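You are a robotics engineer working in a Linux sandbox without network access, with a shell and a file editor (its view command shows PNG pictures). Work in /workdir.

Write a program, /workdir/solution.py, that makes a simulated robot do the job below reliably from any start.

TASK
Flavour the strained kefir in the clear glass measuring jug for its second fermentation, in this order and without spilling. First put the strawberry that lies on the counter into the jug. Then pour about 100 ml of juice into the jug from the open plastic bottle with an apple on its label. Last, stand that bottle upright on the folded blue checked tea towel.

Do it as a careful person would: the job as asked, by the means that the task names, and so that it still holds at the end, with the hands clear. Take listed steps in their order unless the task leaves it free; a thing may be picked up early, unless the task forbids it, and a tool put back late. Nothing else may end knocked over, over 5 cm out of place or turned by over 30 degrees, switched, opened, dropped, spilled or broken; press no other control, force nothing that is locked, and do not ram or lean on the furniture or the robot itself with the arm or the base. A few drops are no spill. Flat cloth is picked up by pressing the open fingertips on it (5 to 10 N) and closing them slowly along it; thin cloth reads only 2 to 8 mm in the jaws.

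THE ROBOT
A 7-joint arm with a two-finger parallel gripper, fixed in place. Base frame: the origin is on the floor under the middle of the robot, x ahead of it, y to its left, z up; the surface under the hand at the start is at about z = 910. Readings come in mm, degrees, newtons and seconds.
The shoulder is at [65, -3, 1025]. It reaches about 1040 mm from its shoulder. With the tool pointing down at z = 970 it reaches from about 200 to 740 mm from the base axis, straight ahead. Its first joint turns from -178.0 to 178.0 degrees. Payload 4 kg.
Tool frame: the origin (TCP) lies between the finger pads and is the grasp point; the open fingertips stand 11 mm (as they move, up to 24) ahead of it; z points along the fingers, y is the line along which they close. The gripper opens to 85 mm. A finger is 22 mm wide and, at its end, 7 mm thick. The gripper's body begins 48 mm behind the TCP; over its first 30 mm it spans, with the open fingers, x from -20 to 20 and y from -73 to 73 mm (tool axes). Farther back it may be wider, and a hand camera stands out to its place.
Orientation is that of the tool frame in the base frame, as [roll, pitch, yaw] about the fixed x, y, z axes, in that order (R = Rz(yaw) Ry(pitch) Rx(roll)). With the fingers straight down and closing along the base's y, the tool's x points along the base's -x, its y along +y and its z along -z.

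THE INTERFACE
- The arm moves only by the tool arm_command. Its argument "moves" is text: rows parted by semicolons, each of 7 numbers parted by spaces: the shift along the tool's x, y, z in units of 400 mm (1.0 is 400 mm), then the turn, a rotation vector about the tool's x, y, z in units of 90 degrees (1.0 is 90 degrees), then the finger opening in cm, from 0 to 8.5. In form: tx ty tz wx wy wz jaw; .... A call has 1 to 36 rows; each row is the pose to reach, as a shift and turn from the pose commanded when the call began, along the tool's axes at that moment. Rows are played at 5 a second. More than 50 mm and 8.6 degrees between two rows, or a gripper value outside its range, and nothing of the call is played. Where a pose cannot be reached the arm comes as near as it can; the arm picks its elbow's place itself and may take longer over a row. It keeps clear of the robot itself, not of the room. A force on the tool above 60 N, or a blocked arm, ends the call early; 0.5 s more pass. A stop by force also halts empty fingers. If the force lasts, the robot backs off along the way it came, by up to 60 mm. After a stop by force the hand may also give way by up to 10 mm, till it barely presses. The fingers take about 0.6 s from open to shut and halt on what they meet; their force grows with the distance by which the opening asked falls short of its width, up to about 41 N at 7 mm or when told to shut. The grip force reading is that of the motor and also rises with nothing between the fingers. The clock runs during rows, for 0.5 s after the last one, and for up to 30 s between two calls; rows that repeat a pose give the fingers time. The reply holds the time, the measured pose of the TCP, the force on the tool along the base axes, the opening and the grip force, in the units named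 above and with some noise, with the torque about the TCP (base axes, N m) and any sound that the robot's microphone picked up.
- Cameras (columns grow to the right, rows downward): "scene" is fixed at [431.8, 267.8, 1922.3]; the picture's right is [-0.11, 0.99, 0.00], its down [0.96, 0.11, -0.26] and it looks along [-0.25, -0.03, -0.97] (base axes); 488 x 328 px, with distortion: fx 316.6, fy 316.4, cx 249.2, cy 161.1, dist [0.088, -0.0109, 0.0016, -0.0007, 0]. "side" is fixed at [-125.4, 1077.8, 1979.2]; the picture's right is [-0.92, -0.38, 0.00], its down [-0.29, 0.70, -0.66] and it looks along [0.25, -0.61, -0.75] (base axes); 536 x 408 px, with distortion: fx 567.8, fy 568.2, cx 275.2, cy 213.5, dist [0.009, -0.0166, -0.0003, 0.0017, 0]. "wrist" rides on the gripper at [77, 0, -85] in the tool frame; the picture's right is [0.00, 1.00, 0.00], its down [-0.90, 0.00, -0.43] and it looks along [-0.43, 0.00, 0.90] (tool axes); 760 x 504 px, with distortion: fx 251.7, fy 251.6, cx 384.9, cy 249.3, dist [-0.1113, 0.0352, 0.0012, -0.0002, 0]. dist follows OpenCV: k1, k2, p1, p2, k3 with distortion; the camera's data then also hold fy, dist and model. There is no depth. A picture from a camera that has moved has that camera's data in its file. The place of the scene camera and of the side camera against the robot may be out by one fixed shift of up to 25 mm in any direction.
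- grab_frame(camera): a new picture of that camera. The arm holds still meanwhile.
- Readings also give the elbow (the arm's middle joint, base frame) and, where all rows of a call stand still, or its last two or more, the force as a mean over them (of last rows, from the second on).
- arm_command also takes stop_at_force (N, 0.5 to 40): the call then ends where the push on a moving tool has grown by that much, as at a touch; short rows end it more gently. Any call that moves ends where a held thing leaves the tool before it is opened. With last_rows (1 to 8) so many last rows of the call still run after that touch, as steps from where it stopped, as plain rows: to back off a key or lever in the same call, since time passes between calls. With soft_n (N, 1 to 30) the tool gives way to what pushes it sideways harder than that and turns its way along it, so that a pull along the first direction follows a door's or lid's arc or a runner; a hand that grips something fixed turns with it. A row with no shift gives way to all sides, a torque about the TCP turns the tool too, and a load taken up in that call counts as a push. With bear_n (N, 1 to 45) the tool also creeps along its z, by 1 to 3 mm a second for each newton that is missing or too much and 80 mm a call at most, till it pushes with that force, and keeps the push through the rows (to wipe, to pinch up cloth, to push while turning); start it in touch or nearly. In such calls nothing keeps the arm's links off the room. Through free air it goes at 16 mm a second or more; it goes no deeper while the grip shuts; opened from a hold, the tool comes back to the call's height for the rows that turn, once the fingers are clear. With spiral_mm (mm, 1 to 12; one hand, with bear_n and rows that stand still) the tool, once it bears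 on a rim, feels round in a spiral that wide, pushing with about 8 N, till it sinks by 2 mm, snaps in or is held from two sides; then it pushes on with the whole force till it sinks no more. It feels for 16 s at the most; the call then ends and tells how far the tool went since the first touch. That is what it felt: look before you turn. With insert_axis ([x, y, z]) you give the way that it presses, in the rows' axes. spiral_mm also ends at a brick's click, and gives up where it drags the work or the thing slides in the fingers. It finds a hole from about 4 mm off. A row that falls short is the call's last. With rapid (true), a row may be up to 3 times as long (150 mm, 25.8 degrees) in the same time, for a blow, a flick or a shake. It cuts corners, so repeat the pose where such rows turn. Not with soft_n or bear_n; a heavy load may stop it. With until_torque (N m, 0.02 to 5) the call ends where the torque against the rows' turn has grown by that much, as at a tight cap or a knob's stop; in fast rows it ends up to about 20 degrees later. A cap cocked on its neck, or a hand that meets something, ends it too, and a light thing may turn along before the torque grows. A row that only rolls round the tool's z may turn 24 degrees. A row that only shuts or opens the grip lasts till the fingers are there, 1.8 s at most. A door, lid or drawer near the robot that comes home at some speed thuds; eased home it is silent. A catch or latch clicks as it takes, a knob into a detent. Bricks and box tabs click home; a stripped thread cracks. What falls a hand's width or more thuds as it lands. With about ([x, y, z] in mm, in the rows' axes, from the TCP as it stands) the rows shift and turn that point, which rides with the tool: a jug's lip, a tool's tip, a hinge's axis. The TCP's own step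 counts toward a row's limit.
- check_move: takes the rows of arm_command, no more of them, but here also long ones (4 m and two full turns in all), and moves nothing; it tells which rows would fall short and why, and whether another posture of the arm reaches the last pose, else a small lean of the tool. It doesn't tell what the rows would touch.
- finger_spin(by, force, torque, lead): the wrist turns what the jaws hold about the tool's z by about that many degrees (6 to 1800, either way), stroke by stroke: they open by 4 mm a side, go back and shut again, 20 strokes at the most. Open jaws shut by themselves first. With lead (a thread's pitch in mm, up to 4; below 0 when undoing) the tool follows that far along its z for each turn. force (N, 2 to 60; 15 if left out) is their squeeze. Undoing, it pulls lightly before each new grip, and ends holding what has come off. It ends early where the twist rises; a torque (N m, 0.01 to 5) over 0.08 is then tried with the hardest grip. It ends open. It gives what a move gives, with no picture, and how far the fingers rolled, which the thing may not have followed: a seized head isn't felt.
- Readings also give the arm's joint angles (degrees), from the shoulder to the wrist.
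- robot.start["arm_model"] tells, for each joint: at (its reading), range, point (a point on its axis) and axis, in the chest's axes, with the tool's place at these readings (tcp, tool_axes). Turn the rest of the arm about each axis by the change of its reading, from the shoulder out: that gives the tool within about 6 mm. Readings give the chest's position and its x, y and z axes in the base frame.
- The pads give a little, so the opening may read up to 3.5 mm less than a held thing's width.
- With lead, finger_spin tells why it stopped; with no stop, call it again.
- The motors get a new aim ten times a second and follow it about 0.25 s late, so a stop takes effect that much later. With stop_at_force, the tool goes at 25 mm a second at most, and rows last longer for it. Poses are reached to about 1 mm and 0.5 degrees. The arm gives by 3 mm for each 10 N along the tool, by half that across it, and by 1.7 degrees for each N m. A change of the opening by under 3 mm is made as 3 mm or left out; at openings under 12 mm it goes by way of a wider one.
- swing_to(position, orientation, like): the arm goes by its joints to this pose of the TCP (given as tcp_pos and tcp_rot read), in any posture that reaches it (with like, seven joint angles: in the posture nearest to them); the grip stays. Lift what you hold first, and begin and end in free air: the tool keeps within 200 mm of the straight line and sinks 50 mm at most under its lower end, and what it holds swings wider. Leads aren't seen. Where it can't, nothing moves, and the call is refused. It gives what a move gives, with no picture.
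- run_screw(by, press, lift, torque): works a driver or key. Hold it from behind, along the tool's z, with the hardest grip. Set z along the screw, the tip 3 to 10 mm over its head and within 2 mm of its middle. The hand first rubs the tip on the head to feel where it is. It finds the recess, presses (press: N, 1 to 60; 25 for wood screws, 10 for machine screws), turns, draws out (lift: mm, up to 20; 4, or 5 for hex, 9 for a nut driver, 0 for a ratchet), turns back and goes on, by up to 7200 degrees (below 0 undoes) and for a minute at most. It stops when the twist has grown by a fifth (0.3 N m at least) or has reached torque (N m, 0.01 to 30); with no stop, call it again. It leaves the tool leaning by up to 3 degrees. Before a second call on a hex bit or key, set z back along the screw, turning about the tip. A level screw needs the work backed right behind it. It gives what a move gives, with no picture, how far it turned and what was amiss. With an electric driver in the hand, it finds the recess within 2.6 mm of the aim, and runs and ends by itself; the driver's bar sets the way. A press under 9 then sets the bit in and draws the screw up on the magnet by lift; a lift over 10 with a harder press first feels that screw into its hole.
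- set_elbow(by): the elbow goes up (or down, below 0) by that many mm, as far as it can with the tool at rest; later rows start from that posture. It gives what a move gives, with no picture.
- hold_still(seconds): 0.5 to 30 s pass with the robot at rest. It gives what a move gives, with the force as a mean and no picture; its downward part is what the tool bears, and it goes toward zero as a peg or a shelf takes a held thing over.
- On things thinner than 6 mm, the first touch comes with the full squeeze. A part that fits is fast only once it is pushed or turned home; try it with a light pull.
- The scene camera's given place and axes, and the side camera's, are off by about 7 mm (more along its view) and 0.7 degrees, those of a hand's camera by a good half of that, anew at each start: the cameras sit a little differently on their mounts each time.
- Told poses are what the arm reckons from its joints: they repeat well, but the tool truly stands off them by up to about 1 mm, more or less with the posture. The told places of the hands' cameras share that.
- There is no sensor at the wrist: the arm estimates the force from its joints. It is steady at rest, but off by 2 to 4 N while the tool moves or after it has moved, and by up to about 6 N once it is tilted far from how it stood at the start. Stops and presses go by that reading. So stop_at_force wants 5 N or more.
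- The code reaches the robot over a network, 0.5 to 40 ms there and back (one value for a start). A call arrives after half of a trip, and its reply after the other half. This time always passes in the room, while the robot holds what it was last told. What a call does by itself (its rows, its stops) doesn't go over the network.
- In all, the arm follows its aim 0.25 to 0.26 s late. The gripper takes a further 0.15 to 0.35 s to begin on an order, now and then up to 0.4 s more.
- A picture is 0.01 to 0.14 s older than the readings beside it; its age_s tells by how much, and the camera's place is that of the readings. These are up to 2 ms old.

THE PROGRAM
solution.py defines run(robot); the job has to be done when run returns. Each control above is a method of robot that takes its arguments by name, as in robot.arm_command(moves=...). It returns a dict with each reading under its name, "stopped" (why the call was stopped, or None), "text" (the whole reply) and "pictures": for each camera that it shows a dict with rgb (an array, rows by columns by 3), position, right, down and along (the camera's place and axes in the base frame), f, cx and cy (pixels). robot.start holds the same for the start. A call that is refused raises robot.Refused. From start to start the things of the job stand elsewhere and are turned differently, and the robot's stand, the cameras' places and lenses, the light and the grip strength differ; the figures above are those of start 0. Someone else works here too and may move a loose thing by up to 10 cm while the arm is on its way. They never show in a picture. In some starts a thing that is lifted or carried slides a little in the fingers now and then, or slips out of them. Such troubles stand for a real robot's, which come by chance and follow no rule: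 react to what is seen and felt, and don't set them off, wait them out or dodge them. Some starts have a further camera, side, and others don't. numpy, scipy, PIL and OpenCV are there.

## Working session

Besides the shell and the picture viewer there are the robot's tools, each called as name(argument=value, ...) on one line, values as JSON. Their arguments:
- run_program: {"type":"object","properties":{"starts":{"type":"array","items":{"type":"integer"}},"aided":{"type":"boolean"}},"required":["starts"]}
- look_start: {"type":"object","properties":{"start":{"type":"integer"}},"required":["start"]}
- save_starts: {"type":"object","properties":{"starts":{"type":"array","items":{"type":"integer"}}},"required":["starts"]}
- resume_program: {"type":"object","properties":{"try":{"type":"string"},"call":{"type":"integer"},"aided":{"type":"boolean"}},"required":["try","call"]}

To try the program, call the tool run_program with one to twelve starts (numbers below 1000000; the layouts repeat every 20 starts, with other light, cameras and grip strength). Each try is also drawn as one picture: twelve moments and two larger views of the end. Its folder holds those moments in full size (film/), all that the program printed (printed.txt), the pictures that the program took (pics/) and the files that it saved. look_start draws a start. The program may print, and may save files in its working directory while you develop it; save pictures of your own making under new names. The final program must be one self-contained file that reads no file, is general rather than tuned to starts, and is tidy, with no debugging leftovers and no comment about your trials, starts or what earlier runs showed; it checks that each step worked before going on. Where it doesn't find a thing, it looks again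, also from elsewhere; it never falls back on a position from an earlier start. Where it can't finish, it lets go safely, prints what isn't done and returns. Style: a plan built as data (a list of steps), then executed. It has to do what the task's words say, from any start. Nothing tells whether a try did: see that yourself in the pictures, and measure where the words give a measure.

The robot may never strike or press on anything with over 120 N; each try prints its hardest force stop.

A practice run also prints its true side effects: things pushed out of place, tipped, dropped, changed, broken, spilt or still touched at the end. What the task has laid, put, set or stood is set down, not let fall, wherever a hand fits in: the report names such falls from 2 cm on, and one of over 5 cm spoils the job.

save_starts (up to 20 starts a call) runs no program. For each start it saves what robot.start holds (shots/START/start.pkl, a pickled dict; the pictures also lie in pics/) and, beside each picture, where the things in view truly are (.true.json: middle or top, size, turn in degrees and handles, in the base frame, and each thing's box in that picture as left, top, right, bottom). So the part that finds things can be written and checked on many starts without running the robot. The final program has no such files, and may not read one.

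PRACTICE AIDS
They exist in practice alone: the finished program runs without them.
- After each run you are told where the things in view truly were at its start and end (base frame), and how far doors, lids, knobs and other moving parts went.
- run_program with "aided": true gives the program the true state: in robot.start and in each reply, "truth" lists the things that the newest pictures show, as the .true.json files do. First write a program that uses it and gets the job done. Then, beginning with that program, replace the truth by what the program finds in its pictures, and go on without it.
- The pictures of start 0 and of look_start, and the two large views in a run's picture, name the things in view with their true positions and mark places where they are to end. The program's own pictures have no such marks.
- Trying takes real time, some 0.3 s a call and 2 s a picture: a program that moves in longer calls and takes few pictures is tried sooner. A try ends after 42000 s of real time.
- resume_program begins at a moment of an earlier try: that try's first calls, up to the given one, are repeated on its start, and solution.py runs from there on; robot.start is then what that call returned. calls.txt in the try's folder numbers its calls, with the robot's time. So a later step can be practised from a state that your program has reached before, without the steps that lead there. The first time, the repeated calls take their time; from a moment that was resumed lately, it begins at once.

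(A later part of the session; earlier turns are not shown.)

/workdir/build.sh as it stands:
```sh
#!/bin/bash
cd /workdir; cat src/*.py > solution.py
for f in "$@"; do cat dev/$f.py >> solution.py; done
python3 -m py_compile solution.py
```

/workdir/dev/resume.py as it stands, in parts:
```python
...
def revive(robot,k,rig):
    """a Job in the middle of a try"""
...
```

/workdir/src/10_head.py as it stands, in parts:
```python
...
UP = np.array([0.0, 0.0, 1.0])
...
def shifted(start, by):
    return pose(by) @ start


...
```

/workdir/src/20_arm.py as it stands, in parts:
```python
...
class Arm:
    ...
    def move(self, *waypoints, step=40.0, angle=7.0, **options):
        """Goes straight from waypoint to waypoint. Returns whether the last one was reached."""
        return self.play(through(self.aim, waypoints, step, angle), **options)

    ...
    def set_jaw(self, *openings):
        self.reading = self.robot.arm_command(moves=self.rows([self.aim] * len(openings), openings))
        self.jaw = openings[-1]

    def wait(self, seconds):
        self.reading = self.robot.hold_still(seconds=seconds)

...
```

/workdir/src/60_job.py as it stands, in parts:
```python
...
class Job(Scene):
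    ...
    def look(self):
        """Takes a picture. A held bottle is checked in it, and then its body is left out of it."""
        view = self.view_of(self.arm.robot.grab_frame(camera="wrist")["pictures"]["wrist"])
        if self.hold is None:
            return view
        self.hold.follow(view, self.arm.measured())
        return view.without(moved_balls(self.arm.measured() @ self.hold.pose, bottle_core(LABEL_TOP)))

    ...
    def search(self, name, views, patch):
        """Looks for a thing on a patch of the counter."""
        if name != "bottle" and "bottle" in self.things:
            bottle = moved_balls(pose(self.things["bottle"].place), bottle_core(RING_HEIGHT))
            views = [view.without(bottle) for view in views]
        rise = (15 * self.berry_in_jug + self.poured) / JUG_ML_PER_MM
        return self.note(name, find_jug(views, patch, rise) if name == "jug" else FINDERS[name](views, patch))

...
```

```bash
cd /workdir; cat dev/e6.py; echo ------; cat dev/resume.py; echo ------; cat dev/spy.py | head -90; sed -n 60,132p src/20_arm.py
```

```text
def _run(robot):
    job=revive(robot,14,([1.9,6.4,-2.5],[0,0,0],[.2,.4])); arm=job.arm; arm.jaw=56.; base=arm.aim
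    for k in range(2):
        print('== original',k)
        arm.set_jaw(42); arm.set_jaw(28.3)
        arm.move(shifted(base,50*UP),shifted(base,100*UP),step=15); arm.wait(0.5); job.look()
        if arm.reading['grip_force']>.7:
            arm.wait(3); arm.move(base,step=15)
        arm.set_jaw(56); arm.move(base,step=15)
------
import pickle
def revive(robot,k,rig):
    """a Job in the middle of a try"""
    st=pickle.load(open(f'/workdir/shots/{k%20}/start.pkl','rb'))
    robot.start=dict(robot.start); robot.start.setdefault('arm_model',st['arm_model'])
    job=Job(robot); job.calibrated=True
    job.rig.mount=pose(rig[0],Rotation.from_rotvec(rig[1],degrees=True).as_matrix()); job.rig.counter=910.; job.rig.hue=np.array(rig[2])
    for t in json.load(open(f'/workdir/shots/{k%20}/pics/000_scene.true.json'))['things']: STATE['truth'].setdefault(t['name'],t)
    for n in NAMES: job.things[n]=true_thing(n)
    return job
def inhand(job,tag=''):
    t=STATE['truth'][NAMES['bottle']]; print('   INHAND',tag,_r(carry(np.linalg.inv(job.arm.measured()),t['centre'])),t['tilt'],job.arm.reading['gripper_width'],job.arm.reading['grip_force'])
------
import json,inspect,traceback,time
STATE={}; LOG=[]
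NAMES={'strawberry':'strawberry','jug':'glass measuring jug','bottle':'apple juice bottle','towel':'folded tea towel'}
def _r(v): return [round(float(x),1) for x in v]
def true_thing(name):
    t=STATE['truth'].get(NAMES[name])
    if not t: return None
    p=np.array(t['centre'],float); p[2]=910
    if name=='jug': p-=16*heading(t['yaw'])
    return Thing(p,t['yaw'])
class Spy:
    def __init__(s,r):
        s._r=r; s.start=r.start; s.Refused=r.Refused; s.n=0; s.last=r.start; STATE['truth']={}; s.seen(r.start)
    def seen(s,rep):
        for t in rep.get('truth',[]) or []:
            o=STATE['truth'].get(t['name']); job=STATE.get('job')
            if o and t['name'] in NAMES.values() and np.linalg.norm(np.subtract(o['centre'],t['centre']))>2.5 and not (job and NAMES.get(job.carried)==t['name']):
                print('   TRUTH',t['name'],o['centre'],'->',t['centre'],t['yaw'],t['tilt'])
            STATE['truth'][t['name']]=t
    def __getattr__(s,name):
        f=getattr(s._r,name)
        def call(**kw):
            who=[x.function for x in inspect.stack(0)[1:10] if x.function not in('<lambda>','<genexpr>','<listcomp>','<module>','call','run','play','move','must_move','swing','look','go','w')][:3]
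            try: rep=f(**kw)
            except s._r.Refused as e:
                print('REFUSED',name,who,e); raise
            s.n+=1; s.seen(rep); job=STATE.get('job')
            if name=='grab_frame':
                LOG.append(dict(n=s.n,cam=kw['camera'],who=who,tcp=s.last['tcp_pos'],rot=s.last['tcp_rot'],jaw=job.arm.jaw,held=job.hold and job.hold.pose.tolist(),carried=job.carried,poured=job.poured,
                    truth={k:v for k,v in STATE['truth'].items()},now=[t['name'] for t in rep.get('truth',[]) or []]))
                json.dump(LOG,open('log.json','w')); print(s.n,'PIC',len(LOG)-1,*who)
            elif 'tcp_pos' in rep:
                s.last=rep
                extra=[l for l in rep['text'].split('\n') if not l.startswith(('chest','elbow','joint','tcp_','clock','wrist_force','mean force','moment','grip'))]
                print(s.n,name[:5],'/'.join(who),'t',rep['clock'],rep['tcp_pos'],'F',rep.get('mean force',rep['wrist_force']),'w',rep['gripper_width'],rep['grip_force'],'q',[round(v) for v in rep['joint angles']],*extra)
            return rep
        return call
def _after(cls,fn,g):
    f=getattr(cls,fn)
    def w(self,*a,**k):
        out=f(self,*a,**k); g(self,out,*a,**k); return out
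    setattr(cls,fn,w)
def _found(job,ok,name,*a,**k):
    t=true_thing(name); f=job.things.get(name)
    if not ok: print('   SEE',name,'NONE')
    else: print('   SEE',name,_r(f.place),f.yaw and round(f.yaw),*(('err',_r((f.place-t.place)[:2]),f.yaw and round(wrap(f.yaw-t.yaw))) if t else ()))
def _held(h,out,view,tool):
    t=STATE['truth'].get(NAMES['bottle']); B=tool@h.pose
    print('   HOLD',_r(h.pose[:3,3]),'level',h.level and round(h.level,1),h.content and round(h.content),*(('err',_r(carry(np.linalg.inv(B),t['centre'])-116.5*UP),'tilt',round(np.degrees(np.arccos(min(1,B[2,2])))),t['tilt']) if t else ()))
_after(Job,'__init__',lambda job,o,r: STATE.update(job=job))
_after(Job,'spot',_found); _after(Job,'search',lambda j,ok,name,views,p: len(views)>1 and _found(j,ok,name))
_after(Hold,'follow',_held)
_after(Job,'meter',lambda j,o,st,g: print('   GAUGE %.1f first %.0f tilt %.1f'%(j.poured,g.expected(g.left)+g.volume(0),g.tilt),st))
_after(Job,'pour',lambda j,o: print('   poured %.1f'%j.poured,'left',j.hold.content and round(j.hold.content)))
_after(Gauge,'weigh',lambda g,o,c,f: print('      g t %.1f tilt %.2f vol %.1f first %.0f flow %.1f'%(c,g.tilt,g.volume(0),g.expected(g.left)+g.volume(0),g.expected(g.outflow(1.))),'meas %.2f'%np.degrees(np.arccos((STATE['job'].arm.measured()@STATE['job'].hold.pose)[2,2]))))
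_cal=calibrate
def calibrate(rig,views):
    _cal(rig,views); print('   RIG',_r(rig.mount[:3,3]),_r(Rotation.from_matrix(rig.mount[:3,:3]).as_rotvec(degrees=True)),round(rig.counter,1),rig.hue)
_run=run
def run(robot):
    t=time.process_time()
    try: _run(Spy(robot))
    except Exception: print(traceback.format_exc())
    print('CPU',time.process_time()-t)
    print('\n'*3+' '*3000)
        if (joints[5] < 0) != wrist_up:
            joints[4:] = (joints[4] + 180, -joints[5], joints[6] + 180)
        return self.inverse(goal, wrap(joints))

    def follow(self, poses, joints):
        """The joint angles along a row of poses, or None where one is out of reach."""
        track = []
        for goal in poses:
            joints = self.inverse(goal, joints)
            if joints is None or self.margin(joints) < 0:
                return None
            track.append(joints)
        return np.array(track)

    def balls(self, joints, in_hand):
        """The arm from the elbow on, with the balls that ride on the tool."""
        tool, points, _ = self.forward(joints)
        forearm = np.linspace(points[3], points[5], 7)
        return np.vstack([np.column_stack([forearm, np.full(7, 54.0)]), moved_balls(tool, in_hand)])


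class Arm:
    """Moves the robot and keeps its newest readings."""

    def __init__(self, robot):
        self.robot = robot
        self.model = Kinematics(robot.start)
        self.reading = robot.start
        self.aim = self.measured()
        self.jaw = OPEN

    def measured(self):
        rotation = Rotation.from_euler("xyz", self.reading["tcp_rot"], degrees=True)
        return pose(self.reading["tcp_pos"], rotation.as_matrix())

    @property
    def joints(self):
        return np.array(self.reading["joint angles"], float)

    def rows(self, poses, jaws):
        lines = []
        for goal, jaw in zip(poses, jaws):
            step = np.linalg.inv(self.aim) @ goal
            spin = Rotation.from_matrix(step[:3, :3]).as_rotvec(degrees=True)
            lines.append(" ".join(f"{v:.5f}" for v in (*step[:3, 3] / 400, *spin / 90, jaw / 10)))
        return "; ".join(lines)

    def play(self, poses, **options):
        """Goes through the poses. Returns whether the last one was reached."""
        for first in range(0, len(poses), 36):
            part = poses[first:first + 36]
            self.reading = self.robot.arm_command(moves=self.rows(part, [self.jaw] * len(part)), **options)
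            if self.reading["stopped"] or "out of reach" in self.reading["text"]:
                self.aim = self.measured()
                return False
            self.aim = part[-1]
        return True

    def move(self, *waypoints, step=40.0, angle=7.0, **options):
        """Goes straight from waypoint to waypoint. Returns whether the last one was reached."""
        return self.play(through(self.aim, waypoints, step, angle), **options)

    def must_move(self, *waypoints, **options):
        if not self.move(*waypoints, **options):
            raise Setback(f"the arm did not get through ({self.reading['stopped'] or 'out of reach'})")

    def set_jaw(self, *openings):
        self.reading = self.robot.arm_command(moves=self.rows([self.aim] * len(openings), openings))
        self.jaw = openings[-1]

    def wait(self, seconds):
        self.reading = self.robot.hold_still(seconds=seconds)
```

```bash
cd /workdir; cat > dev/e10.py <<'EOF'
def _run(robot):
    job=revive(robot,14,([1.9,6.4,-2.5],[0,0,0],[.2,.4])); arm=job.arm; arm.jaw=56.; base=arm.aim
    for k,width in enumerate((28.3,27.0,27.0)):
        print('== closing',k,width)
        arm.set_jaw(42); arm.set_jaw(width)
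        for _ in range(4): arm.wait(0.5)
        arm.move(shifted(base,50*UP),shifted(base,100*UP),step=15); arm.wait(0.5); job.look()
        if arm.reading['grip_force']>.7:
            arm.wait(3); arm.move(base,step=15)
        arm.set_jaw(56); arm.move(base,step=15)
EOF
./build.sh spy resume e10
```

```text
(no output)
```

resume_program(try="041_start254", call=20, aided=true)

```text
start 254: the program ran to its end; ended at 68 s after 33 calls; force stops 0; side effects: strawberry broken; picture: runs/047_start254/film.png
truly, at the start (base frame, mm): strawberry middle [567.0, 127.0, 925.0], turned -13.0 degrees; glass measuring jug middle [484.0, 314.0, 958.0], turned -163.0 degrees; apple juice bottle middle [730.0, 139.0, 1026.0], turned -68.0 degrees; folded tea towel middle [308.0, 486.0, 918.0], turned 14.0 degrees
truly, at the end (base frame, mm): strawberry middle [566.0, 125.0, 925.0], turned -15.0 degrees; glass measuring jug middle [484.0, 314.0, 958.0], turned -163.0 degrees; apple juice bottle middle [730.0, 139.0, 1026.0], turned -68.0 degrees; folded tea towel middle [308.0, 486.0, 918.0], turned 14.0 degrees; muslin jar cover middle [827.0, 276.0, 910.0], its own corners [[717.0, 252.0, 910.0], [851.0, 165.0, 910.0], [938.0, 299.0, 910.0], [804.0, 386.0, 910.0]], 100% lying open; lid middle [884.0, 35.0, 917.0], turned -45.0 degrees; cotton string middle [754.0, 437.0, 911.0]; white plastic funnel middle [990.0, 170.0, 962.0], turned -45.0 degrees; right middle cupboard door middle [586.0, 21.0, 515.0], turned to 0.0 degrees (shut 0.0, open 108.0)
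truly, parts that move: right middle cupboard door turns from 0 (shut) to 108 (open) degrees: 0 at the start, 0 to 0 on the way, 0 at the end
```

```bash
cd /workdir; cp final_v3.py solution.py; cut -c1-210 runs/047_start254/printed.txt | head -60
```

```text
== closing 0 28.3
1 arm_c set_jaw/_run/_run_code t 34.1 [568.7, 123.5, 937.3] F [1.24, -0.29, 0.11] w 42.1 0.1 q [14, 34, 0, 80, 0, 66, -28]
2 arm_c set_jaw/_run/_run_code t 35.2 [568.8, 123.5, 937.7] F [1.33, -0.39, 1.19] w 29.7 12.0 q [14, 34, 0, 80, 0, 66, -28]
3 hold_ wait/_run/_run_code t 36.2 [568.7, 123.6, 936.8] F [1.1, -0.72, 1.82] w 25.5 21.1 q [14, 34, 0, 80, 0, 66, -28]
4 hold_ wait/_run/_run_code t 37.2 [568.7, 123.7, 936.7] F [0.41, -1.28, -0.04] w 28.3 0.0 q [14, 34, 0, 80, 0, 66, -28]
5 hold_ wait/_run/_run_code t 38.2 [568.7, 123.7, 936.9] F [0.4, -1.28, -0.47] w 28.3 0.1 q [14, 34, 0, 80, 0, 66, -28]
6 hold_ wait/_run/_run_code t 39.2 [568.7, 123.7, 936.8] F [0.39, -1.28, -0.47] w 28.3 0.0 q [14, 34, 0, 80, 0, 66, -28]
7 arm_c _run/_run_code/_run_module_as_main t 39.7 [569.1, 123.3, 948.1] F [-0.8, -0.9, -1.3] w 28.3 0.1 q [14, 33, 0, 79, 0, 68, -28] stopped in row 1: the held thing left the tool; the commanded pose is now th
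8 hold_ wait/_run/_run_code t 40.7 [569.1, 123.5, 947.7] F [-1.01, -1.25, -1.58] w 28.3 0.1 q [14, 33, 0, 79, 0, 68, -28]
9 PIC 0 _run _run_code _run_module_as_main
10 arm_c set_jaw/_run/_run_code t 41.9 [569.0, 123.5, 947.7] F [-1.03, -1.18, -1.57] w 56.4 0.1 q [14, 33, 0, 79, 0, 68, -28]
11 arm_c _run/_run_code/_run_module_as_main t 42.6 [568.4, 123.7, 935.7] F [-0.2, 0.0, -0.6] w 56.4 0.1 q [14, 34, 0, 80, 0, 66, -28]
== closing 1 27.0
12 arm_c set_jaw/_run/_run_code t 43.9 [568.7, 123.6, 935.8] F [-0.06, -0.83, -0.63] w 42.3 0.0 q [14, 34, 0, 80, 0, 66, -28]
13 arm_c set_jaw/_run/_run_code t 45.0 [568.7, 123.6, 935.8] F [-0.07, -0.83, -0.64] w 27.6 0.1 q [14, 34, 0, 80, 0, 66, -28]
14 hold_ wait/_run/_run_code t 46.0 [568.7, 123.6, 935.8] F [-0.05, -0.82, -0.65] w 27.6 0.0 q [14, 34, 0, 80, 0, 66, -28]
15 hold_ wait/_run/_run_code t 47.0 [568.7, 123.6, 935.8] F [-0.06, -0.84, -0.62] w 27.6 0.0 q [14, 34, 0, 80, 0, 66, -28]
16 hold_ wait/_run/_run_code t 48.0 [568.7, 123.6, 935.8] F [-0.09, -0.81, -0.63] w 27.6 0.0 q [14, 34, 0, 80, 0, 66, -28]
17 hold_ wait/_run/_run_code t 49.0 [568.7, 123.6, 935.8] F [-0.07, -0.79, -0.64] w 27.6 0.0 q [14, 34, 0, 80, 0, 66, -28]
18 arm_c _run/_run_code/_run_module_as_main t 51.1 [568.4, 123.5, 1036.0] F [0.4, -0.9, -1.5] w 27.6 0.2 q [14, 30, 0, 68, 0, 82, -28]
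19 hold_ wait/_run/_run_code t 52.1 [568.5, 123.4, 1035.3] F [0.38, -0.75, -1.39] w 27.6 0.0 q [14, 30, 0, 68, 0, 82, -28]
20 PIC 1 _run _run_code _run_module_as_main
21 arm_c set_jaw/_run/_run_code t 53.3 [568.5, 123.4, 1035.3] F [0.38, -0.71, -1.39] w 56.4 0.0 q [14, 30, 0, 68, 0, 82, -28]
22 arm_c _run/_run_code/_run_module_as_main t 55.2 [568.8, 123.6, 935.2] F [1.0, -0.2, 0.7] w 56.4 0.1 q [14, 34, 0, 80, 0, 66, -28]
== closing 2 27.0
23 arm_c set_jaw/_run/_run_code t 56.3 [568.8, 123.5, 935.5] F [1.01, 0.07, 0.7] w 42.3 0.1 q [14, 34, 0, 80, 0, 66, -28]
24 arm_c set_jaw/_run/_run_code t 57.4 [568.8, 123.5, 935.4] F [1.02, 0.05, 0.72] w 27.6 0.1 q [14, 34, 0, 80, 0, 66, -28]
25 hold_ wait/_run/_run_code t 58.4 [568.8, 123.5, 935.4] F [1.01, 0.05, 0.72] w 27.6 0.0 q [14, 34, 0, 80, 0, 66, -28]
26 hold_ wait/_run/_run_code t 59.4 [568.8, 123.5, 935.4] F [1.0, 0.01, 0.73] w 27.6 0.2 q [14, 34, 0, 80, 0, 66, -28]
27 hold_ wait/_run/_run_code t 60.4 [568.8, 123.5, 935.4] F [1.01, 0.01, 0.71] w 27.6 0.1 q [14, 34, 0, 80, 0, 66, -28]
28 hold_ wait/_run/_run_code t 61.4 [568.8, 123.5, 935.5] F [1.04, 0.0, 0.7] w 27.6 0.1 q [14, 34, 0, 80, 0, 66, -28]
29 arm_c _run/_run_code/_run_module_as_main t 63.5 [568.4, 123.4, 1036.2] F [0.3, -1.1, -1.0] w 27.6 0.0 q [14, 30, 1, 68, 0, 82, -28]
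30 hold_ wait/_run/_run_code t 64.5 [568.7, 123.4, 1035.5] F [0.24, -1.27, -1.11] w 27.6 0.0 q [14, 30, 1, 68, 0, 82, -28]
31 PIC 2 _run _run_code _run_module_as_main
32 arm_c set_jaw/_run/_run_code t 65.7 [568.7, 123.4, 1035.5] F [0.23, -1.28, -1.09] w 56.4 0.1 q [14, 30, 1, 68, 0, 82, -28]
33 arm_c _run/_run_code/_run_module_as_main t 67.6 [568.8, 123.8, 935.5] F [0.1, -1.4, 0.0] w 56.4 0.0 q [14, 34, 1, 80, 0, 66, -28]
CPU 0.299395003



                                                                                                                                                                                                                  
```

```bash
cd /workdir
cat > tmp/gs.py <<'EOF'
import re,glob
rows=[]
for f in sorted(glob.glob('runs/*/printed.txt')):
    L=open(f).read().split('\n')
    be=[];bo=[];lift=[]
    for i,l in enumerate(L):
        m=re.search(r' t ([\d.]+) .* w ([\d.]+) ([\d.]+) q',l)
        if not m: continue
        t,w,F=map(float,m.groups())
        if 'set_jaw/pick_berry' in l and w<36: be.append((w,F))
        if 'leave/pick_berry' in l: lift.append((w,F))
        if 'set_jaw/take_bottle' in l and w<78: bo.append((w,F))
    if be and int(f[5:8])>=21: rows.append((bo[0][1] if bo else 0,f[5:-12],be[:3],lift[:1],bo[:1]))
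for r in sorted(rows): print(r[1:],)
EOF
python3 tmp/gs.py; cat dev/e9.py; cut -c1-230 runs/046_start254/printed.txt | grep -v arm_c | head -70
```

```text
('023_start10', [(31.3, 6.9)], [(31.3, 6.9)], [])
('026_start13', [(31.6, 7.2)], [(31.2, 6.7)], [])
('026_start28', [(31.1, 7.3)], [(31.1, 7.5)], [])
('027_start36', [(31.5, 5.9)], [(31.5, 6.2)], [])
('029_start22', [(31.2, 5.6), (31.2, 5.1)], [(28.5, 0.0)], [])
('029_start24', [(31.3, 6.4)], [(28.4, 0.1)], [])
('027_start21', [(31.7, 6.2)], [(31.7, 6.5)], [(69.1, 16.5)])
('032_start21', [(31.7, 6.9)], [(31.7, 5.9)], [(68.8, 17.5)])
('028_start36', [(31.5, 5.8)], [(31.5, 6.1)], [(68.1, 18.5)])
('030_start22', [(31.2, 6.2)], [(31.2, 6.1)], [(68.5, 19.9)])
('031_start103', [(31.6, 8.0)], [(31.2, 7.0)], [(68.2, 20.4)])
('031_start105', [(31.4, 5.3)], [(31.4, 6.2)], [(68.3, 20.9)])
('028_start33', [(31.2, 6.8)], [(31.2, 6.7)], [(68.4, 21.0)])
('033_start102', [(31.5, 6.3)], [(31.5, 5.7)], [(67.3, 21.5)])
('031_start102', [(31.5, 6.5)], [(31.5, 6.0)], [(67.6, 21.6)])
('032_start102', [(31.5, 5.6)], [(31.5, 6.3)], [(67.6, 21.7)])
('021_start16', [(31.7, 6.7)], [(31.7, 6.4)], [(67.7, 22.1)])
('026_start15', [(30.8, 7.2)], [(30.8, 7.1)], [(67.6, 22.1)])
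('023_start6', [(31.6, 6.8)], [(31.6, 6.2)], [(68.0, 22.5)])
('030_start76', [(31.6, 6.6)], [(31.6, 6.7)], [(67.5, 22.5)])
('026_start18', [(32.0, 6.1)], [(32.0, 6.5)], [(67.6, 22.9)])
('026_start17', [(31.2, 6.4)], [(31.2, 6.2)], [(67.6, 23.2)])
('026_start10', [(31.6, 7.7)], [(31.6, 7.7)], [(66.7, 24.7)])
('023_start12', [(32.4, 20.8)], [(32.4, 14.5)], [(66.8, 25.4)])
('031_start100', [(31.2, 6.3)], [(31.2, 6.5)], [(68.0, 25.5)])
('031_start106', [(31.2, 7.5)], [(31.2, 7.6)], [(67.2, 25.6)])
('037_start216', [(31.4, 7.1)], [(31.4, 7.4)], [(68.0, 25.7)])
('021_start2', [(31.1, 7.1)], [(31.1, 7.7)], [(67.0, 26.0)])
('034_start11', [(31.1, 6.7)], [(31.1, 6.9)], [(67.2, 26.0)])
('026_start12', [(31.2, 10.1)], [(31.2, 9.4)], [(66.5, 26.1)])
('030_start41', [(31.1, 8.6)], [(31.1, 8.4)], [(66.8, 26.3)])
('023_start11', [(31.1, 7.1)], [(31.1, 7.0)], [(67.2, 26.5)])
('028_start31', [(31.7, 7.2)], [(31.7, 6.9)], [(68.0, 26.5)])
('028_start13', [(31.2, 7.4)], [(31.2, 7.0)], [(66.4, 26.7)])
('027_start13', [(31.6, 7.3)], [(31.6, 7.2)], [(66.8, 27.0)])
('031_start104', [(31.1, 9.6)], [(31.1, 9.7)], [(68.0, 27.1)])
('037_start211', [(30.8, 6.1)], [(30.8, 6.2)], [(66.4, 27.3)])
('026_start29', [(31.6, 9.1)], [(31.6, 9.3)], [(66.8, 27.4)])
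('028_start56', [(31.2, 8.3)], [(31.2, 8.2)], [(66.3, 27.6)])
('031_start108', [(31.3, 8.2)], [(31.3, 8.6)], [(66.3, 27.6)])
('027_start65', [(30.8, 7.9)], [(30.8, 8.5)], [(66.7, 28.3)])
('034_start108', [(31.3, 8.8)], [(31.3, 8.0)], [(66.3, 28.3)])
('023_start7', [(31.4, 7.6)], [(31.4, 7.3)], [(66.3, 28.6)])
('030_start35', [(30.8, 10.4)], [(30.8, 10.3)], [(67.6, 29.0)])
('032_start109', [(32.8, 12.8)], [(32.8, 13.0)], [(67.1, 29.2)])
('031_start109', [(32.8, 13.7)], [(32.8, 13.7)], [(67.1, 29.7)])
('033_start109', [(32.8, 13.0)], [(32.8, 12.9)], [(67.1, 30.1)])
('023_start4', [(31.2, 9.1)], [(31.2, 8.6)], [(67.1, 30.2)])
('023_start5', [(31.3, 7.7)], [(31.3, 7.9)], [(66.4, 30.2)])
('026_start14', [(31.3, 9.4)], [(31.3, 8.7)], [(66.8, 30.5)])
('027_start47', [(31.2, 7.8)], [(31.2, 8.4)], [(66.4, 30.9)])
('029_start27', [(30.7, 8.4), (30.0, 4.6)], [(28.8, 0.0)], [(67.7, 30.9)])
('031_start101', [(31.2, 7.4)], [(31.2, 7.0)], [(66.8, 31.7)])
('027_start20', [(30.9, 7.2)], [(30.9, 7.9)], [(65.9, 32.2)])
('027_start28', [(31.1, 7.5)], [(31.1, 7.1)], [(65.5, 32.2)])
('033_start104', [(31.1, 9.4)], [(31.1, 9.0)], [(67.2, 32.5)])
('034_start28', [(31.1, 7.2)], [(31.1, 7.0)], [(66.1, 32.5)])
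('023_start3', [(31.3, 10.0)], [(31.3, 10.4)], [(65.1, 32.7)])
('034_start104', [(31.1, 9.5)], [(31.1, 9.7)], [(67.2, 32.7)])
('029_start26', [(30.7, 6.7), (30.7, 7.0)], [(27.9, 0.0)], [(66.7, 33.5)])
('027_start58', [(31.7, 8.7)], [(31.7, 9.2)], [(66.3, 33.9)])
('026_start19', [(31.5, 9.9)], [(30.1, 5.7)], [(66.1, 34.0)])
('031_start107', [(31.2, 8.2)], [(31.2, 7.9)], [(66.4, 34.6)])
('028_start37', [(31.2, 7.9)], [(31.2, 7.5)], [(66.4, 37.8)])
def _run(robot):
    job=revive(robot,14,([1.9,6.4,-2.5],[0,0,0],[.2,.4])); arm=job.arm; arm.jaw=56.; base=arm.aim; raw=robot._r
    arm.move(shifted(base,100*UP)); arm.set_jaw(OPEN)
    choice=job.bottle_grasp(); job.travel(choice.joints); arm.move(*choice.poses,step=12,angle=4)
    arm.robot=raw
    R=lambda: '%.1f:%.1f'%(arm.reading['gripper_width'],arm.reading['grip_force'])
    for name,opens,shut,n in [('one',82,(w,),9) for w in (73,72.5,72,71,70.5,70,69)]+[('two',82,(w+4,w),9) for w in (72.5,71.5,70.5,69.5)]+[('slow',82,(79,77,76,75,74,73,72,71.5),9)]:
        out=[]
        for i in range(n):
            arm.set_jaw(opens); t=arm.reading['clock']; time.sleep(.013*i); arm.set_jaw(*shut); s='%.1fs '%(arm.reading['clock']-t)+R()
            arm.wait(.5); s+=' '+R(); arm.play([shifted(arm.aim,(i%2-.5)*UP)]*2); out.append(s+' '+R())
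        print(name,shut[-1],' | '.join(out))
    arm.set_jaw(OPEN)
3 swing travel/travel/_run t 37.9 [556.1, 120.3, 1146.9] F [0.5, 0.1, 0.4] w 85.1 0.0 q [14, 18, 0, 67, 0, 82, -28]
4 swing travel/travel/_run t 40.5 [668.0, 34.0, 1149.6] F [1.4, -0.1, -0.7] w 85.1 0.1 q [10, 15, 2, 84, 14, 44, -31]
5 swing travel/travel/_run t 43.1 [708.6, 26.0, 1187.8] F [2.4, -0.1, -1.1] w 85.1 0.0 q [5, 11, 2, 100, 26, 6, -30]
6 swing travel/travel/_run t 45.7 [655.5, 109.5, 1213.1] F [1.5, -0.4, 0.0] w 85.1 0.1 q [-5, 7, -4, 117, 47, -32, -37]
one 73 1.1s 73.1:0.4 73.1:0.2 73.1:0.9 | 1.1s 73.1:0.1 73.1:0.0 73.1:0.0 | 1.1s 73.1:0.2 73.1:0.0 73.1:0.0 | 1.2s 73.1:0.1 73.1:0.1 73.1:0.0 | 1.1s 73.1:0.0 73.1:0.0 73.1:0.0 | 1.2s 73.1:0.1 73.1:0.2 73.1:0.0 | 1.0s 73.1:0.1 73.1:
one 72.5 1.1s 72.9:1.2 72.9:1.4 72.9:1.3 | 1.3s 72.9:1.3 72.9:0.1 72.9:0.6 | 1.2s 73.1:0.1 73.1:0.7 73.1:0.6 | 1.1s 73.1:0.0 73.1:0.0 73.1:0.3 | 1.2s 73.1:0.0 73.1:0.0 73.1:0.1 | 1.1s 73.1:0.0 73.1:0.0 73.1:0.0 | 1.1s 73.1:0.2 73.
one 72 1.0s 72.9:1.3 72.9:1.1 72.9:1.6 | 1.2s 72.9:0.4 72.9:0.5 72.9:0.3 | 0.9s 72.5:2.1 72.5:1.9 72.5:2.4 | 1.2s 72.9:0.8 72.9:1.4 72.9:1.0 | 1.1s 72.5:2.1 72.5:2.1 72.5:1.4 | 1.2s 72.9:1.1 72.9:0.9 72.9:0.6 | 1.2s 72.5:2.1 72.5:
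one 71 1.3s 71.5:5.4 71.5:5.7 71.5:6.0 | 1.9s 72.5:1.9 81.2:0.3 68.8:25.9 | 2.0s 72.9:1.7 74.3:0.1 68.3:4.8 | 2.0s 72.5:3.9 72.0:4.3 72.0:3.7 | 1.1s 72.0:4.0 72.0:3.7 72.0:4.0 | 1.1s 72.0:3.6 72.0:3.9 72.0:3.3 | 1.2s 72.0:3.7 72.0
one 70.5 1.1s 72.0:4.5 72.0:4.9 72.0:4.5 | 1.3s 71.5:6.4 71.5:5.9 71.5:5.6 | 1.1s 72.0:4.4 72.0:4.6 72.0:5.1 | 1.1s 71.5:6.1 71.5:5.7 71.5:5.7 | 1.2s 72.0:5.1 72.0:4.8 72.0:4.3 | 1.2s 71.5:6.0 71.5:6.0 71.5:6.0 | 0.9s 71.5:4.8 72.
one 70 0.9s 71.3:7.3 71.3:7.3 71.3:6.9 | 1.9s 72.5:6.4 71.3:7.1 71.3:7.7 | 1.1s 71.5:5.4 71.5:5.3 71.5:5.5 | 1.4s 71.3:6.6 71.3:7.0 71.3:6.7 | 1.1s 71.5:5.0 71.5:5.6 71.5:5.4 | 2.1s 70.8:0.5 70.8:8.7 70.8:8.7 | 2.0s 72.0:4.5 71.3:
one 69 1.8s 70.8:8.6 70.8:8.4 70.8:8.3 | 1.8s 70.8:8.9 70.8:8.6 70.8:9.0 | 1.9s 71.3:6.8 70.4:9.2 70.4:10.1 | 1.6s 70.8:8.2 70.8:8.6 70.8:8.2 | 1.7s 70.8:9.6 70.8:9.9 70.8:9.8 | 1.2s 70.8:10.1 70.8:9.7 70.8:9.8 | 1.4s 70.8:8.8 70.
two 72.5 1.3s 73.1:0.4 73.1:0.3 73.1:1.3 | 1.4s 73.1:1.0 73.1:0.2 73.1:0.0 | 1.1s 73.1:0.1 73.1:0.0 73.1:0.0 | 1.3s 73.1:0.0 73.1:0.1 73.1:0.1 | 1.4s 72.9:1.5 72.9:1.7 72.9:1.7 | 1.4s 72.9:1.1 72.9:0.2 72.9:0.9 | 1.2s 72.9:0.5 72.
two 71.5 1.1s 68.8:23.9 74.8:0.0 72.5:1.9 | 1.3s 72.5:2.4 72.5:2.9 72.5:2.5 | 1.3s 72.5:3.1 72.5:2.9 72.5:3.2 | 1.3s 68.3:22.9 72.5:2.6 72.5:2.5 | 1.4s 72.5:2.9 72.5:3.1 72.5:3.4 | 1.2s 72.5:2.9 72.5:2.6 72.5:3.1 | 1.4s 72.5:3.0 7
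two 70.5 1.3s 72.0:5.1 72.0:4.9 72.0:5.2 | 1.1s 72.0:4.7 72.0:5.4 72.0:4.7 | 1.1s 71.5:5.9 71.5:6.3 71.5:6.2 | 1.4s 72.0:4.7 72.0:5.0 71.5:4.5 | 1.3s 71.5:6.2 71.5:6.4 71.5:6.4 | 1.3s 72.0:4.8 72.0:4.7 72.0:5.1 | 1.4s 71.5:6.5 71.
two 69.5 1.3s 71.5:6.7 71.5:6.7 71.5:7.1 | 1.4s 71.5:6.7 71.5:6.3 71.5:6.5 | 1.3s 71.3:6.1 71.5:6.8 71.5:6.4 | 1.3s 71.3:6.8 71.3:6.6 71.3:6.9 | 1.6s 70.8:8.1 70.8:8.4 70.8:9.1 | 1.6s 70.8:8.6 70.8:8.5 70.8:8.8 | 1.6s 70.4:12.3 71
slow 71.5 2.7s 72.0:4.4 72.0:3.8 72.0:4.7 | 2.6s 74.8:0.0 72.5:2.5 72.5:2.3 | 2.3s 72.5:3.1 72.5:3.9 72.5:3.1 | 2.3s 73.1:0.0 71.5:5.3 71.5:4.7 | 2.2s 68.3:23.5 72.5:3.0 72.5:2.7 | 2.8s 72.0:4.2 72.0:4.0 72.0:4.5 | 3.0s 74.3:0.1 7
CPU 2.6347034000000003



                                                                                                                                                                                                                                      
```

```bash
cd /workdir; cat > dev/e11.py <<'EOF'
def _run(robot):
    job=revive(robot,14,([1.9,6.4,-2.5],[0,0,0],[.2,.4])); arm=job.arm; arm.jaw=56.; base=arm.aim
    for width in (28.3,27.0,26.0):
        arm.set_jaw(42); arm.set_jaw(width)
        if arm.reading['gripper_width']-width>2.1: break
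    for _ in range(2): arm.wait(0.5)
    arm.move(shifted(base,50*UP),shifted(base,100*UP),step=15); arm.wait(0.5); job.look()
    if arm.reading['grip_force']>.7:
        arm.wait(5); arm.move(base,step=15)
    arm.set_jaw(56); arm.move(base,step=15); job.look()
EOF
./build.sh spy resume e11
```

```text
(no output)
```

resume_program(try="041_start254", call=20, aided=true)

```text
start 254: the program ran to its end; ended at 47 s after 14 calls; force stops 0; side effects: strawberry broken; picture: runs/048_start254/film.png
truly, at the start (base frame, mm): strawberry middle [567.0, 127.0, 925.0], turned -13.0 degrees; glass measuring jug middle [484.0, 314.0, 958.0], turned -163.0 degrees; apple juice bottle middle [730.0, 139.0, 1026.0], turned -68.0 degrees; folded tea towel middle [308.0, 486.0, 918.0], turned 14.0 degrees
truly, at the end (base frame, mm): strawberry middle [641.0, 115.0, 920.0], turned -168.0 degrees; glass measuring jug middle [484.0, 314.0, 958.0], turned -163.0 degrees; apple juice bottle middle [730.0, 139.0, 1026.0], turned -68.0 degrees; folded tea towel middle [308.0, 486.0, 918.0], turned 14.0 degrees; muslin jar cover middle [827.0, 276.0, 910.0], its own corners [[717.0, 252.0, 910.0], [851.0, 165.0, 910.0], [938.0, 299.0, 910.0], [804.0, 386.0, 910.0]], 100% lying open; lid middle [884.0, 35.0, 917.0], turned -45.0 degrees; cotton string middle [754.0, 437.0, 911.0]; white plastic funnel middle [990.0, 170.0, 962.0], turned -45.0 degrees; right middle cupboard door middle [586.0, 21.0, 515.0], turned to 0.0 degrees (shut 0.0, open 108.0)
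truly, parts that move: right middle cupboard door turns from 0 (shut) to 108 (open) degrees: 0 at the start, 0 to 0 on the way, 0 at the end
```

```bash
cd /workdir; cp final_v3.py solution.py; d=$(ls -d runs/*_start254 | tail -1); echo $d; cut -c1-210 $d/printed.txt | grep -v '^ *$'
```

```text
runs/048_start254
1 arm_c set_jaw/_run/_run_code t 34.1 [568.7, 123.5, 937.3] F [1.25, -0.29, 0.12] w 42.1 0.1 q [14, 34, 0, 80, 0, 66, -28]
2 arm_c set_jaw/_run/_run_code t 35.2 [568.6, 123.7, 938.1] F [1.36, -0.42, 1.03] w 25.5 22.3 q [14, 34, 0, 80, 0, 66, -28]
3 arm_c set_jaw/_run/_run_code t 36.1 [568.6, 123.8, 937.0] F [0.75, -0.99, 0.8] w 41.6 0.1 q [14, 34, 0, 80, 0, 66, -28]
4 arm_c set_jaw/_run/_run_code t 37.2 [568.6, 123.8, 937.0] F [0.5, -1.24, 0.05] w 26.9 0.1 q [14, 34, 0, 80, 0, 66, -28]
5 arm_c set_jaw/_run/_run_code t 38.1 [569.1, 123.7, 937.1] F [0.72, -1.26, -1.35] w 41.6 0.1 q [14, 34, 0, 80, 0, 66, -28]
6 arm_c set_jaw/_run/_run_code t 39.2 [569.1, 123.7, 937.2] F [0.77, -1.49, -1.72] w 26.0 0.7 q [14, 34, 0, 80, 0, 66, -28]
7 hold_ wait/_run/_run_code t 40.2 [569.1, 123.7, 937.2] F [0.83, -1.46, -1.55] w 26.0 0.8 q [14, 34, 0, 80, 0, 66, -28]
8 hold_ wait/_run/_run_code t 41.2 [569.1, 123.7, 937.2] F [0.85, -1.47, -1.53] w 26.0 0.4 q [14, 34, 0, 80, 0, 66, -28]
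   TRUTH strawberry [566.0, 125.0, 925.0] -> [566.0, 125.0, 1025.0] -15.0 0
9 arm_c _run/_run_code/_run_module_as_main t 43.3 [569.6, 123.9, 1038.0] F [0.2, -1.3, -1.1] w 26.0 0.4 q [14, 30, 0, 67, 0, 82, -28]
10 hold_ wait/_run/_run_code t 44.3 [569.6, 123.7, 1036.9] F [0.32, -1.06, -1.76] w 26.0 0.2 q [14, 30, 0, 67, 0, 82, -28]
11 PIC 0 _run _run_code _run_module_as_main
   TRUTH strawberry [566.0, 125.0, 1025.0] -> [641.0, 116.0, 920.0] -171.0 130
12 arm_c set_jaw/_run/_run_code t 45.5 [569.6, 123.8, 1036.9] F [0.35, -1.07, -1.66] w 55.9 0.1 q [14, 30, 0, 67, 0, 82, -28]
13 arm_c _run/_run_code/_run_module_as_main t 47.4 [569.4, 123.9, 936.4] F [-1.0, -0.2, -0.5] w 55.9 0.0 q [14, 34, 0, 80, 0, 66, -28]
14 PIC 1 _run _run_code _run_module_as_main
CPU 0.14811550499999998
```

```bash
cd /workdir; cat > dev/e12.py <<'EOF'
def _run(robot):
    job=revive(robot,14,([1.9,6.4,-2.5],[0,0,0],[.2,.4])); arm=job.arm; arm.jaw=56.; base=arm.aim; arm.robot=robot._r
    R=lambda: '%.1f:%.1f'%(arm.reading['gripper_width'],arm.reading['grip_force'])
    for i in range(N):
        arm.set_jaw(FROM); time.sleep(.017*i); t=arm.reading['clock']; arm.set_jaw(ASK); s='%.1fs '%(arm.reading['clock']-t)+R()
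        arm.wait(.5); s+=' '+R(); arm.wait(1.5); print(FROM,ASK,s,R())
        if arm.reading['grip_force']<1: break
    arm.set_jaw(56)
EOF
./build.sh spy resume e12; echo "FROM,ASK,N=42,29.0,8" >> solution.py
```

```text
(no output)
```

resume_program(try="041_start254", call=20, aided=true)

```text
start 254: the program ran to its end; ended at 40 s after 5 calls; force stops 0; side effects: strawberry broken; picture: runs/049_start254/film.png
truly, at the start (base frame, mm): strawberry middle [567.0, 127.0, 925.0], turned -13.0 degrees; glass measuring jug middle [484.0, 314.0, 958.0], turned -163.0 degrees; apple juice bottle middle [730.0, 139.0, 1026.0], turned -68.0 degrees; folded tea towel middle [308.0, 486.0, 918.0], turned 14.0 degrees
truly, at the end (base frame, mm): strawberry middle [566.0, 125.0, 925.0], turned -15.0 degrees; glass measuring jug middle [484.0, 314.0, 958.0], turned -163.0 degrees; apple juice bottle middle [730.0, 139.0, 1026.0], turned -68.0 degrees; folded tea towel middle [308.0, 486.0, 918.0], turned 14.0 degrees; muslin jar cover middle [827.0, 276.0, 910.0], its own corners [[717.0, 252.0, 910.0], [851.0, 165.0, 910.0], [938.0, 299.0, 910.0], [804.0, 386.0, 910.0]], 100% lying open; lid middle [884.0, 35.0, 917.0], turned -45.0 degrees; cotton string middle [754.0, 437.0, 911.0]; white plastic funnel middle [990.0, 170.0, 962.0], turned -45.0 degrees; right middle cupboard door middle [586.0, 21.0, 515.0], turned to 0.0 degrees (shut 0.0, open 108.0)
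truly, parts that move: right middle cupboard door turns from 0 (shut) to 108 (open) degrees: 0 at the start, 0 to 0 on the way, 0 at the end
```

```bash
cd /workdir; d=$(ls -d runs/*_start254 | tail -1); echo $d; cut -c1-210 $d/printed.txt | grep -v '^ *$'; ./build.sh spy resume e12; echo "FROM,ASK,N=35.5,28.3,8" >> solution.py
```

```text
runs/049_start254
42 29.0 2.0s 29.2:0.0 29.2:0.0 29.2:0.0
CPU 0.011080016000000026
```

resume_program(try="041_start254", call=20, aided=true)

```text
start 254: the program ran to its end; ended at 39 s after 5 calls; force stops 0; side effects: strawberry broken; picture: runs/050_start254/film.png
truly, at the start (base frame, mm): strawberry middle [567.0, 127.0, 925.0], turned -13.0 degrees; glass measuring jug middle [484.0, 314.0, 958.0], turned -163.0 degrees; apple juice bottle middle [730.0, 139.0, 1026.0], turned -68.0 degrees; folded tea towel middle [308.0, 486.0, 918.0], turned 14.0 degrees
truly, at the end (base frame, mm): strawberry middle [566.0, 125.0, 925.0], turned -15.0 degrees; glass measuring jug middle [484.0, 314.0, 958.0], turned -163.0 degrees; apple juice bottle middle [730.0, 139.0, 1026.0], turned -68.0 degrees; folded tea towel middle [308.0, 486.0, 918.0], turned 14.0 degrees; muslin jar cover middle [827.0, 276.0, 910.0], its own corners [[717.0, 252.0, 910.0], [851.0, 165.0, 910.0], [938.0, 299.0, 910.0], [804.0, 386.0, 910.0]], 100% lying open; lid middle [884.0, 35.0, 917.0], turned -45.0 degrees; cotton string middle [754.0, 437.0, 911.0]; white plastic funnel middle [990.0, 170.0, 962.0], turned -45.0 degrees; right middle cupboard door middle [586.0, 21.0, 515.0], turned to 0.0 degrees (shut 0.0, open 108.0)
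truly, parts that move: right middle cupboard door turns from 0 (shut) to 108 (open) degrees: 0 at the start, 0 to 0 on the way, 0 at the end
```

```bash
cd /workdir; d=$(ls -d runs/*_start254 | tail -1); echo $d; cut -c1-210 $d/printed.txt | grep -v '^ *$'; ./build.sh spy resume e12; echo "FROM,ASK,N=42,27.5,8" >> solution.py
```

```text
runs/050_start254
35.5 28.3 1.1s 26.0:23.8 28.8:0.1 28.8:0.1
CPU 0.011150048000000023
```

resume_program(try="041_start254", call=20, aided=true)

```text
start 254: the program ran to its end; ended at 46 s after 9 calls; force stops 0; side effects: strawberry broken; picture: runs/051_start254/film.png
truly, at the start (base frame, mm): strawberry middle [567.0, 127.0, 925.0], turned -13.0 degrees; glass measuring jug middle [484.0, 314.0, 958.0], turned -163.0 degrees; apple juice bottle middle [730.0, 139.0, 1026.0], turned -68.0 degrees; folded tea towel middle [308.0, 486.0, 918.0], turned 14.0 degrees
truly, at the end (base frame, mm): strawberry middle [566.0, 125.0, 925.0], turned -15.0 degrees; glass measuring jug middle [484.0, 314.0, 958.0], turned -163.0 degrees; apple juice bottle middle [730.0, 139.0, 1026.0], turned -68.0 degrees; folded tea towel middle [308.0, 486.0, 918.0], turned 14.0 degrees; muslin jar cover middle [827.0, 276.0, 910.0], its own corners [[717.0, 252.0, 910.0], [851.0, 165.0, 910.0], [938.0, 299.0, 910.0], [804.0, 386.0, 910.0]], 100% lying open; lid middle [884.0, 35.0, 917.0], turned -45.0 degrees; cotton string middle [754.0, 437.0, 911.0]; white plastic funnel middle [990.0, 170.0, 962.0], turned -45.0 degrees; right middle cupboard door middle [586.0, 21.0, 515.0], turned to 0.0 degrees (shut 0.0, open 108.0)
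truly, parts that move: right middle cupboard door turns from 0 (shut) to 108 (open) degrees: 0 at the start, 0 to 0 on the way, 0 at the end
```

```bash
cd /workdir; d=$(ls -d runs/*_start254 | tail -1); echo $d; cut -c1-210 $d/printed.txt | grep -v '^ *$'; cp final_v3.py solution.py
```

```text
runs/051_start254
42 27.5 1.7s 29.9:8.8 29.9:9.2 29.9:8.6
42 27.5 2.3s 27.1:0.2 27.1:0.1 27.1:0.1
CPU 0.021005810999999985
```

```bash
cd /workdir
cmp solution.py final_v3.py && cmp solution.py runs/041_start254/solution.py && echo "same as the file tried in run 041"
python3 -c "import solution; print([s.task for s in solution.PLAN])"
grep -n "^import\|^from\|print(\|open(\|pickle\|json\|truth\|/workdir" solution.py
echo; for d in runs/041_*; do echo "$d: $(grep -v '^ *$' $d/printed.txt | tail -1 | cut -c1-120)"; done
```

```text
same as the file tried in run 041
['find the things', 'pick up the strawberry', 'put the strawberry into the jug', 'pick up the bottle', 'pour the juice', 'stand the bottle on the towel']
5:import contextlib
6:import copy
7:import itertools
8:from collections import Counter, namedtuple
10:import cv2
11:import numpy as np
12:from scipy.optimize import least_squares
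13:from scipy.spatial.transform import Rotation
1477:            print(f"Done: the strawberry is in the jug, about {job.poured:.0f} ml of juice are poured, "
1486:            print(f"Trying to {step.task}: {trouble}.")
1491:        print(f"Trying to let go: {trouble}.")
1492:    print("Not done: " + "; ".join(step.task for step in PLAN if not step.done(job)) + ".")

runs/041_start240: Done: the strawberry is in the jug, about 99 ml of juice are poured, and the bottle stands on the towel.
runs/041_start243: Done: the strawberry is in the jug, about 98 ml of juice are poured, and the bottle stands on the towel.
runs/041_start245: Done: the strawberry is in the jug, about 100 ml of juice are poured, and the bottle stands on the towel.
runs/041_start246: Done: the strawberry is in the jug, about 100 ml of juice are poured, and the bottle stands on the towel.
runs/041_start247: Done: the strawberry is in the jug, about 99 ml of juice are poured, and the bottle stands on the towel.
runs/041_start249: Done: the strawberry is in the jug, about 101 ml of juice are poured, and the bottle stands on the towel.
runs/041_start250: Done: the strawberry is in the jug, about 99 ml of juice are poured, and the bottle stands on the towel.
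runs/041_start252: Done: the strawberry is in the jug, about 100 ml of juice are poured, and the bottle stands on the towel.
runs/041_start254: Not done: pick up the strawberry; put the strawberry into the jug; pick up the bottle; pour the juice; stand the bottle 
runs/041_start257: Done: the strawberry is in the jug, about 101 ml of juice are poured, and the bottle stands on the towel.
runs/041_start258: Done: the strawberry is in the jug, about 101 ml of juice are poured, and the bottle stands on the towel.
runs/041_start259: Done: the strawberry is in the jug, about 102 ml of juice are poured, and the bottle stands on the towel.
```

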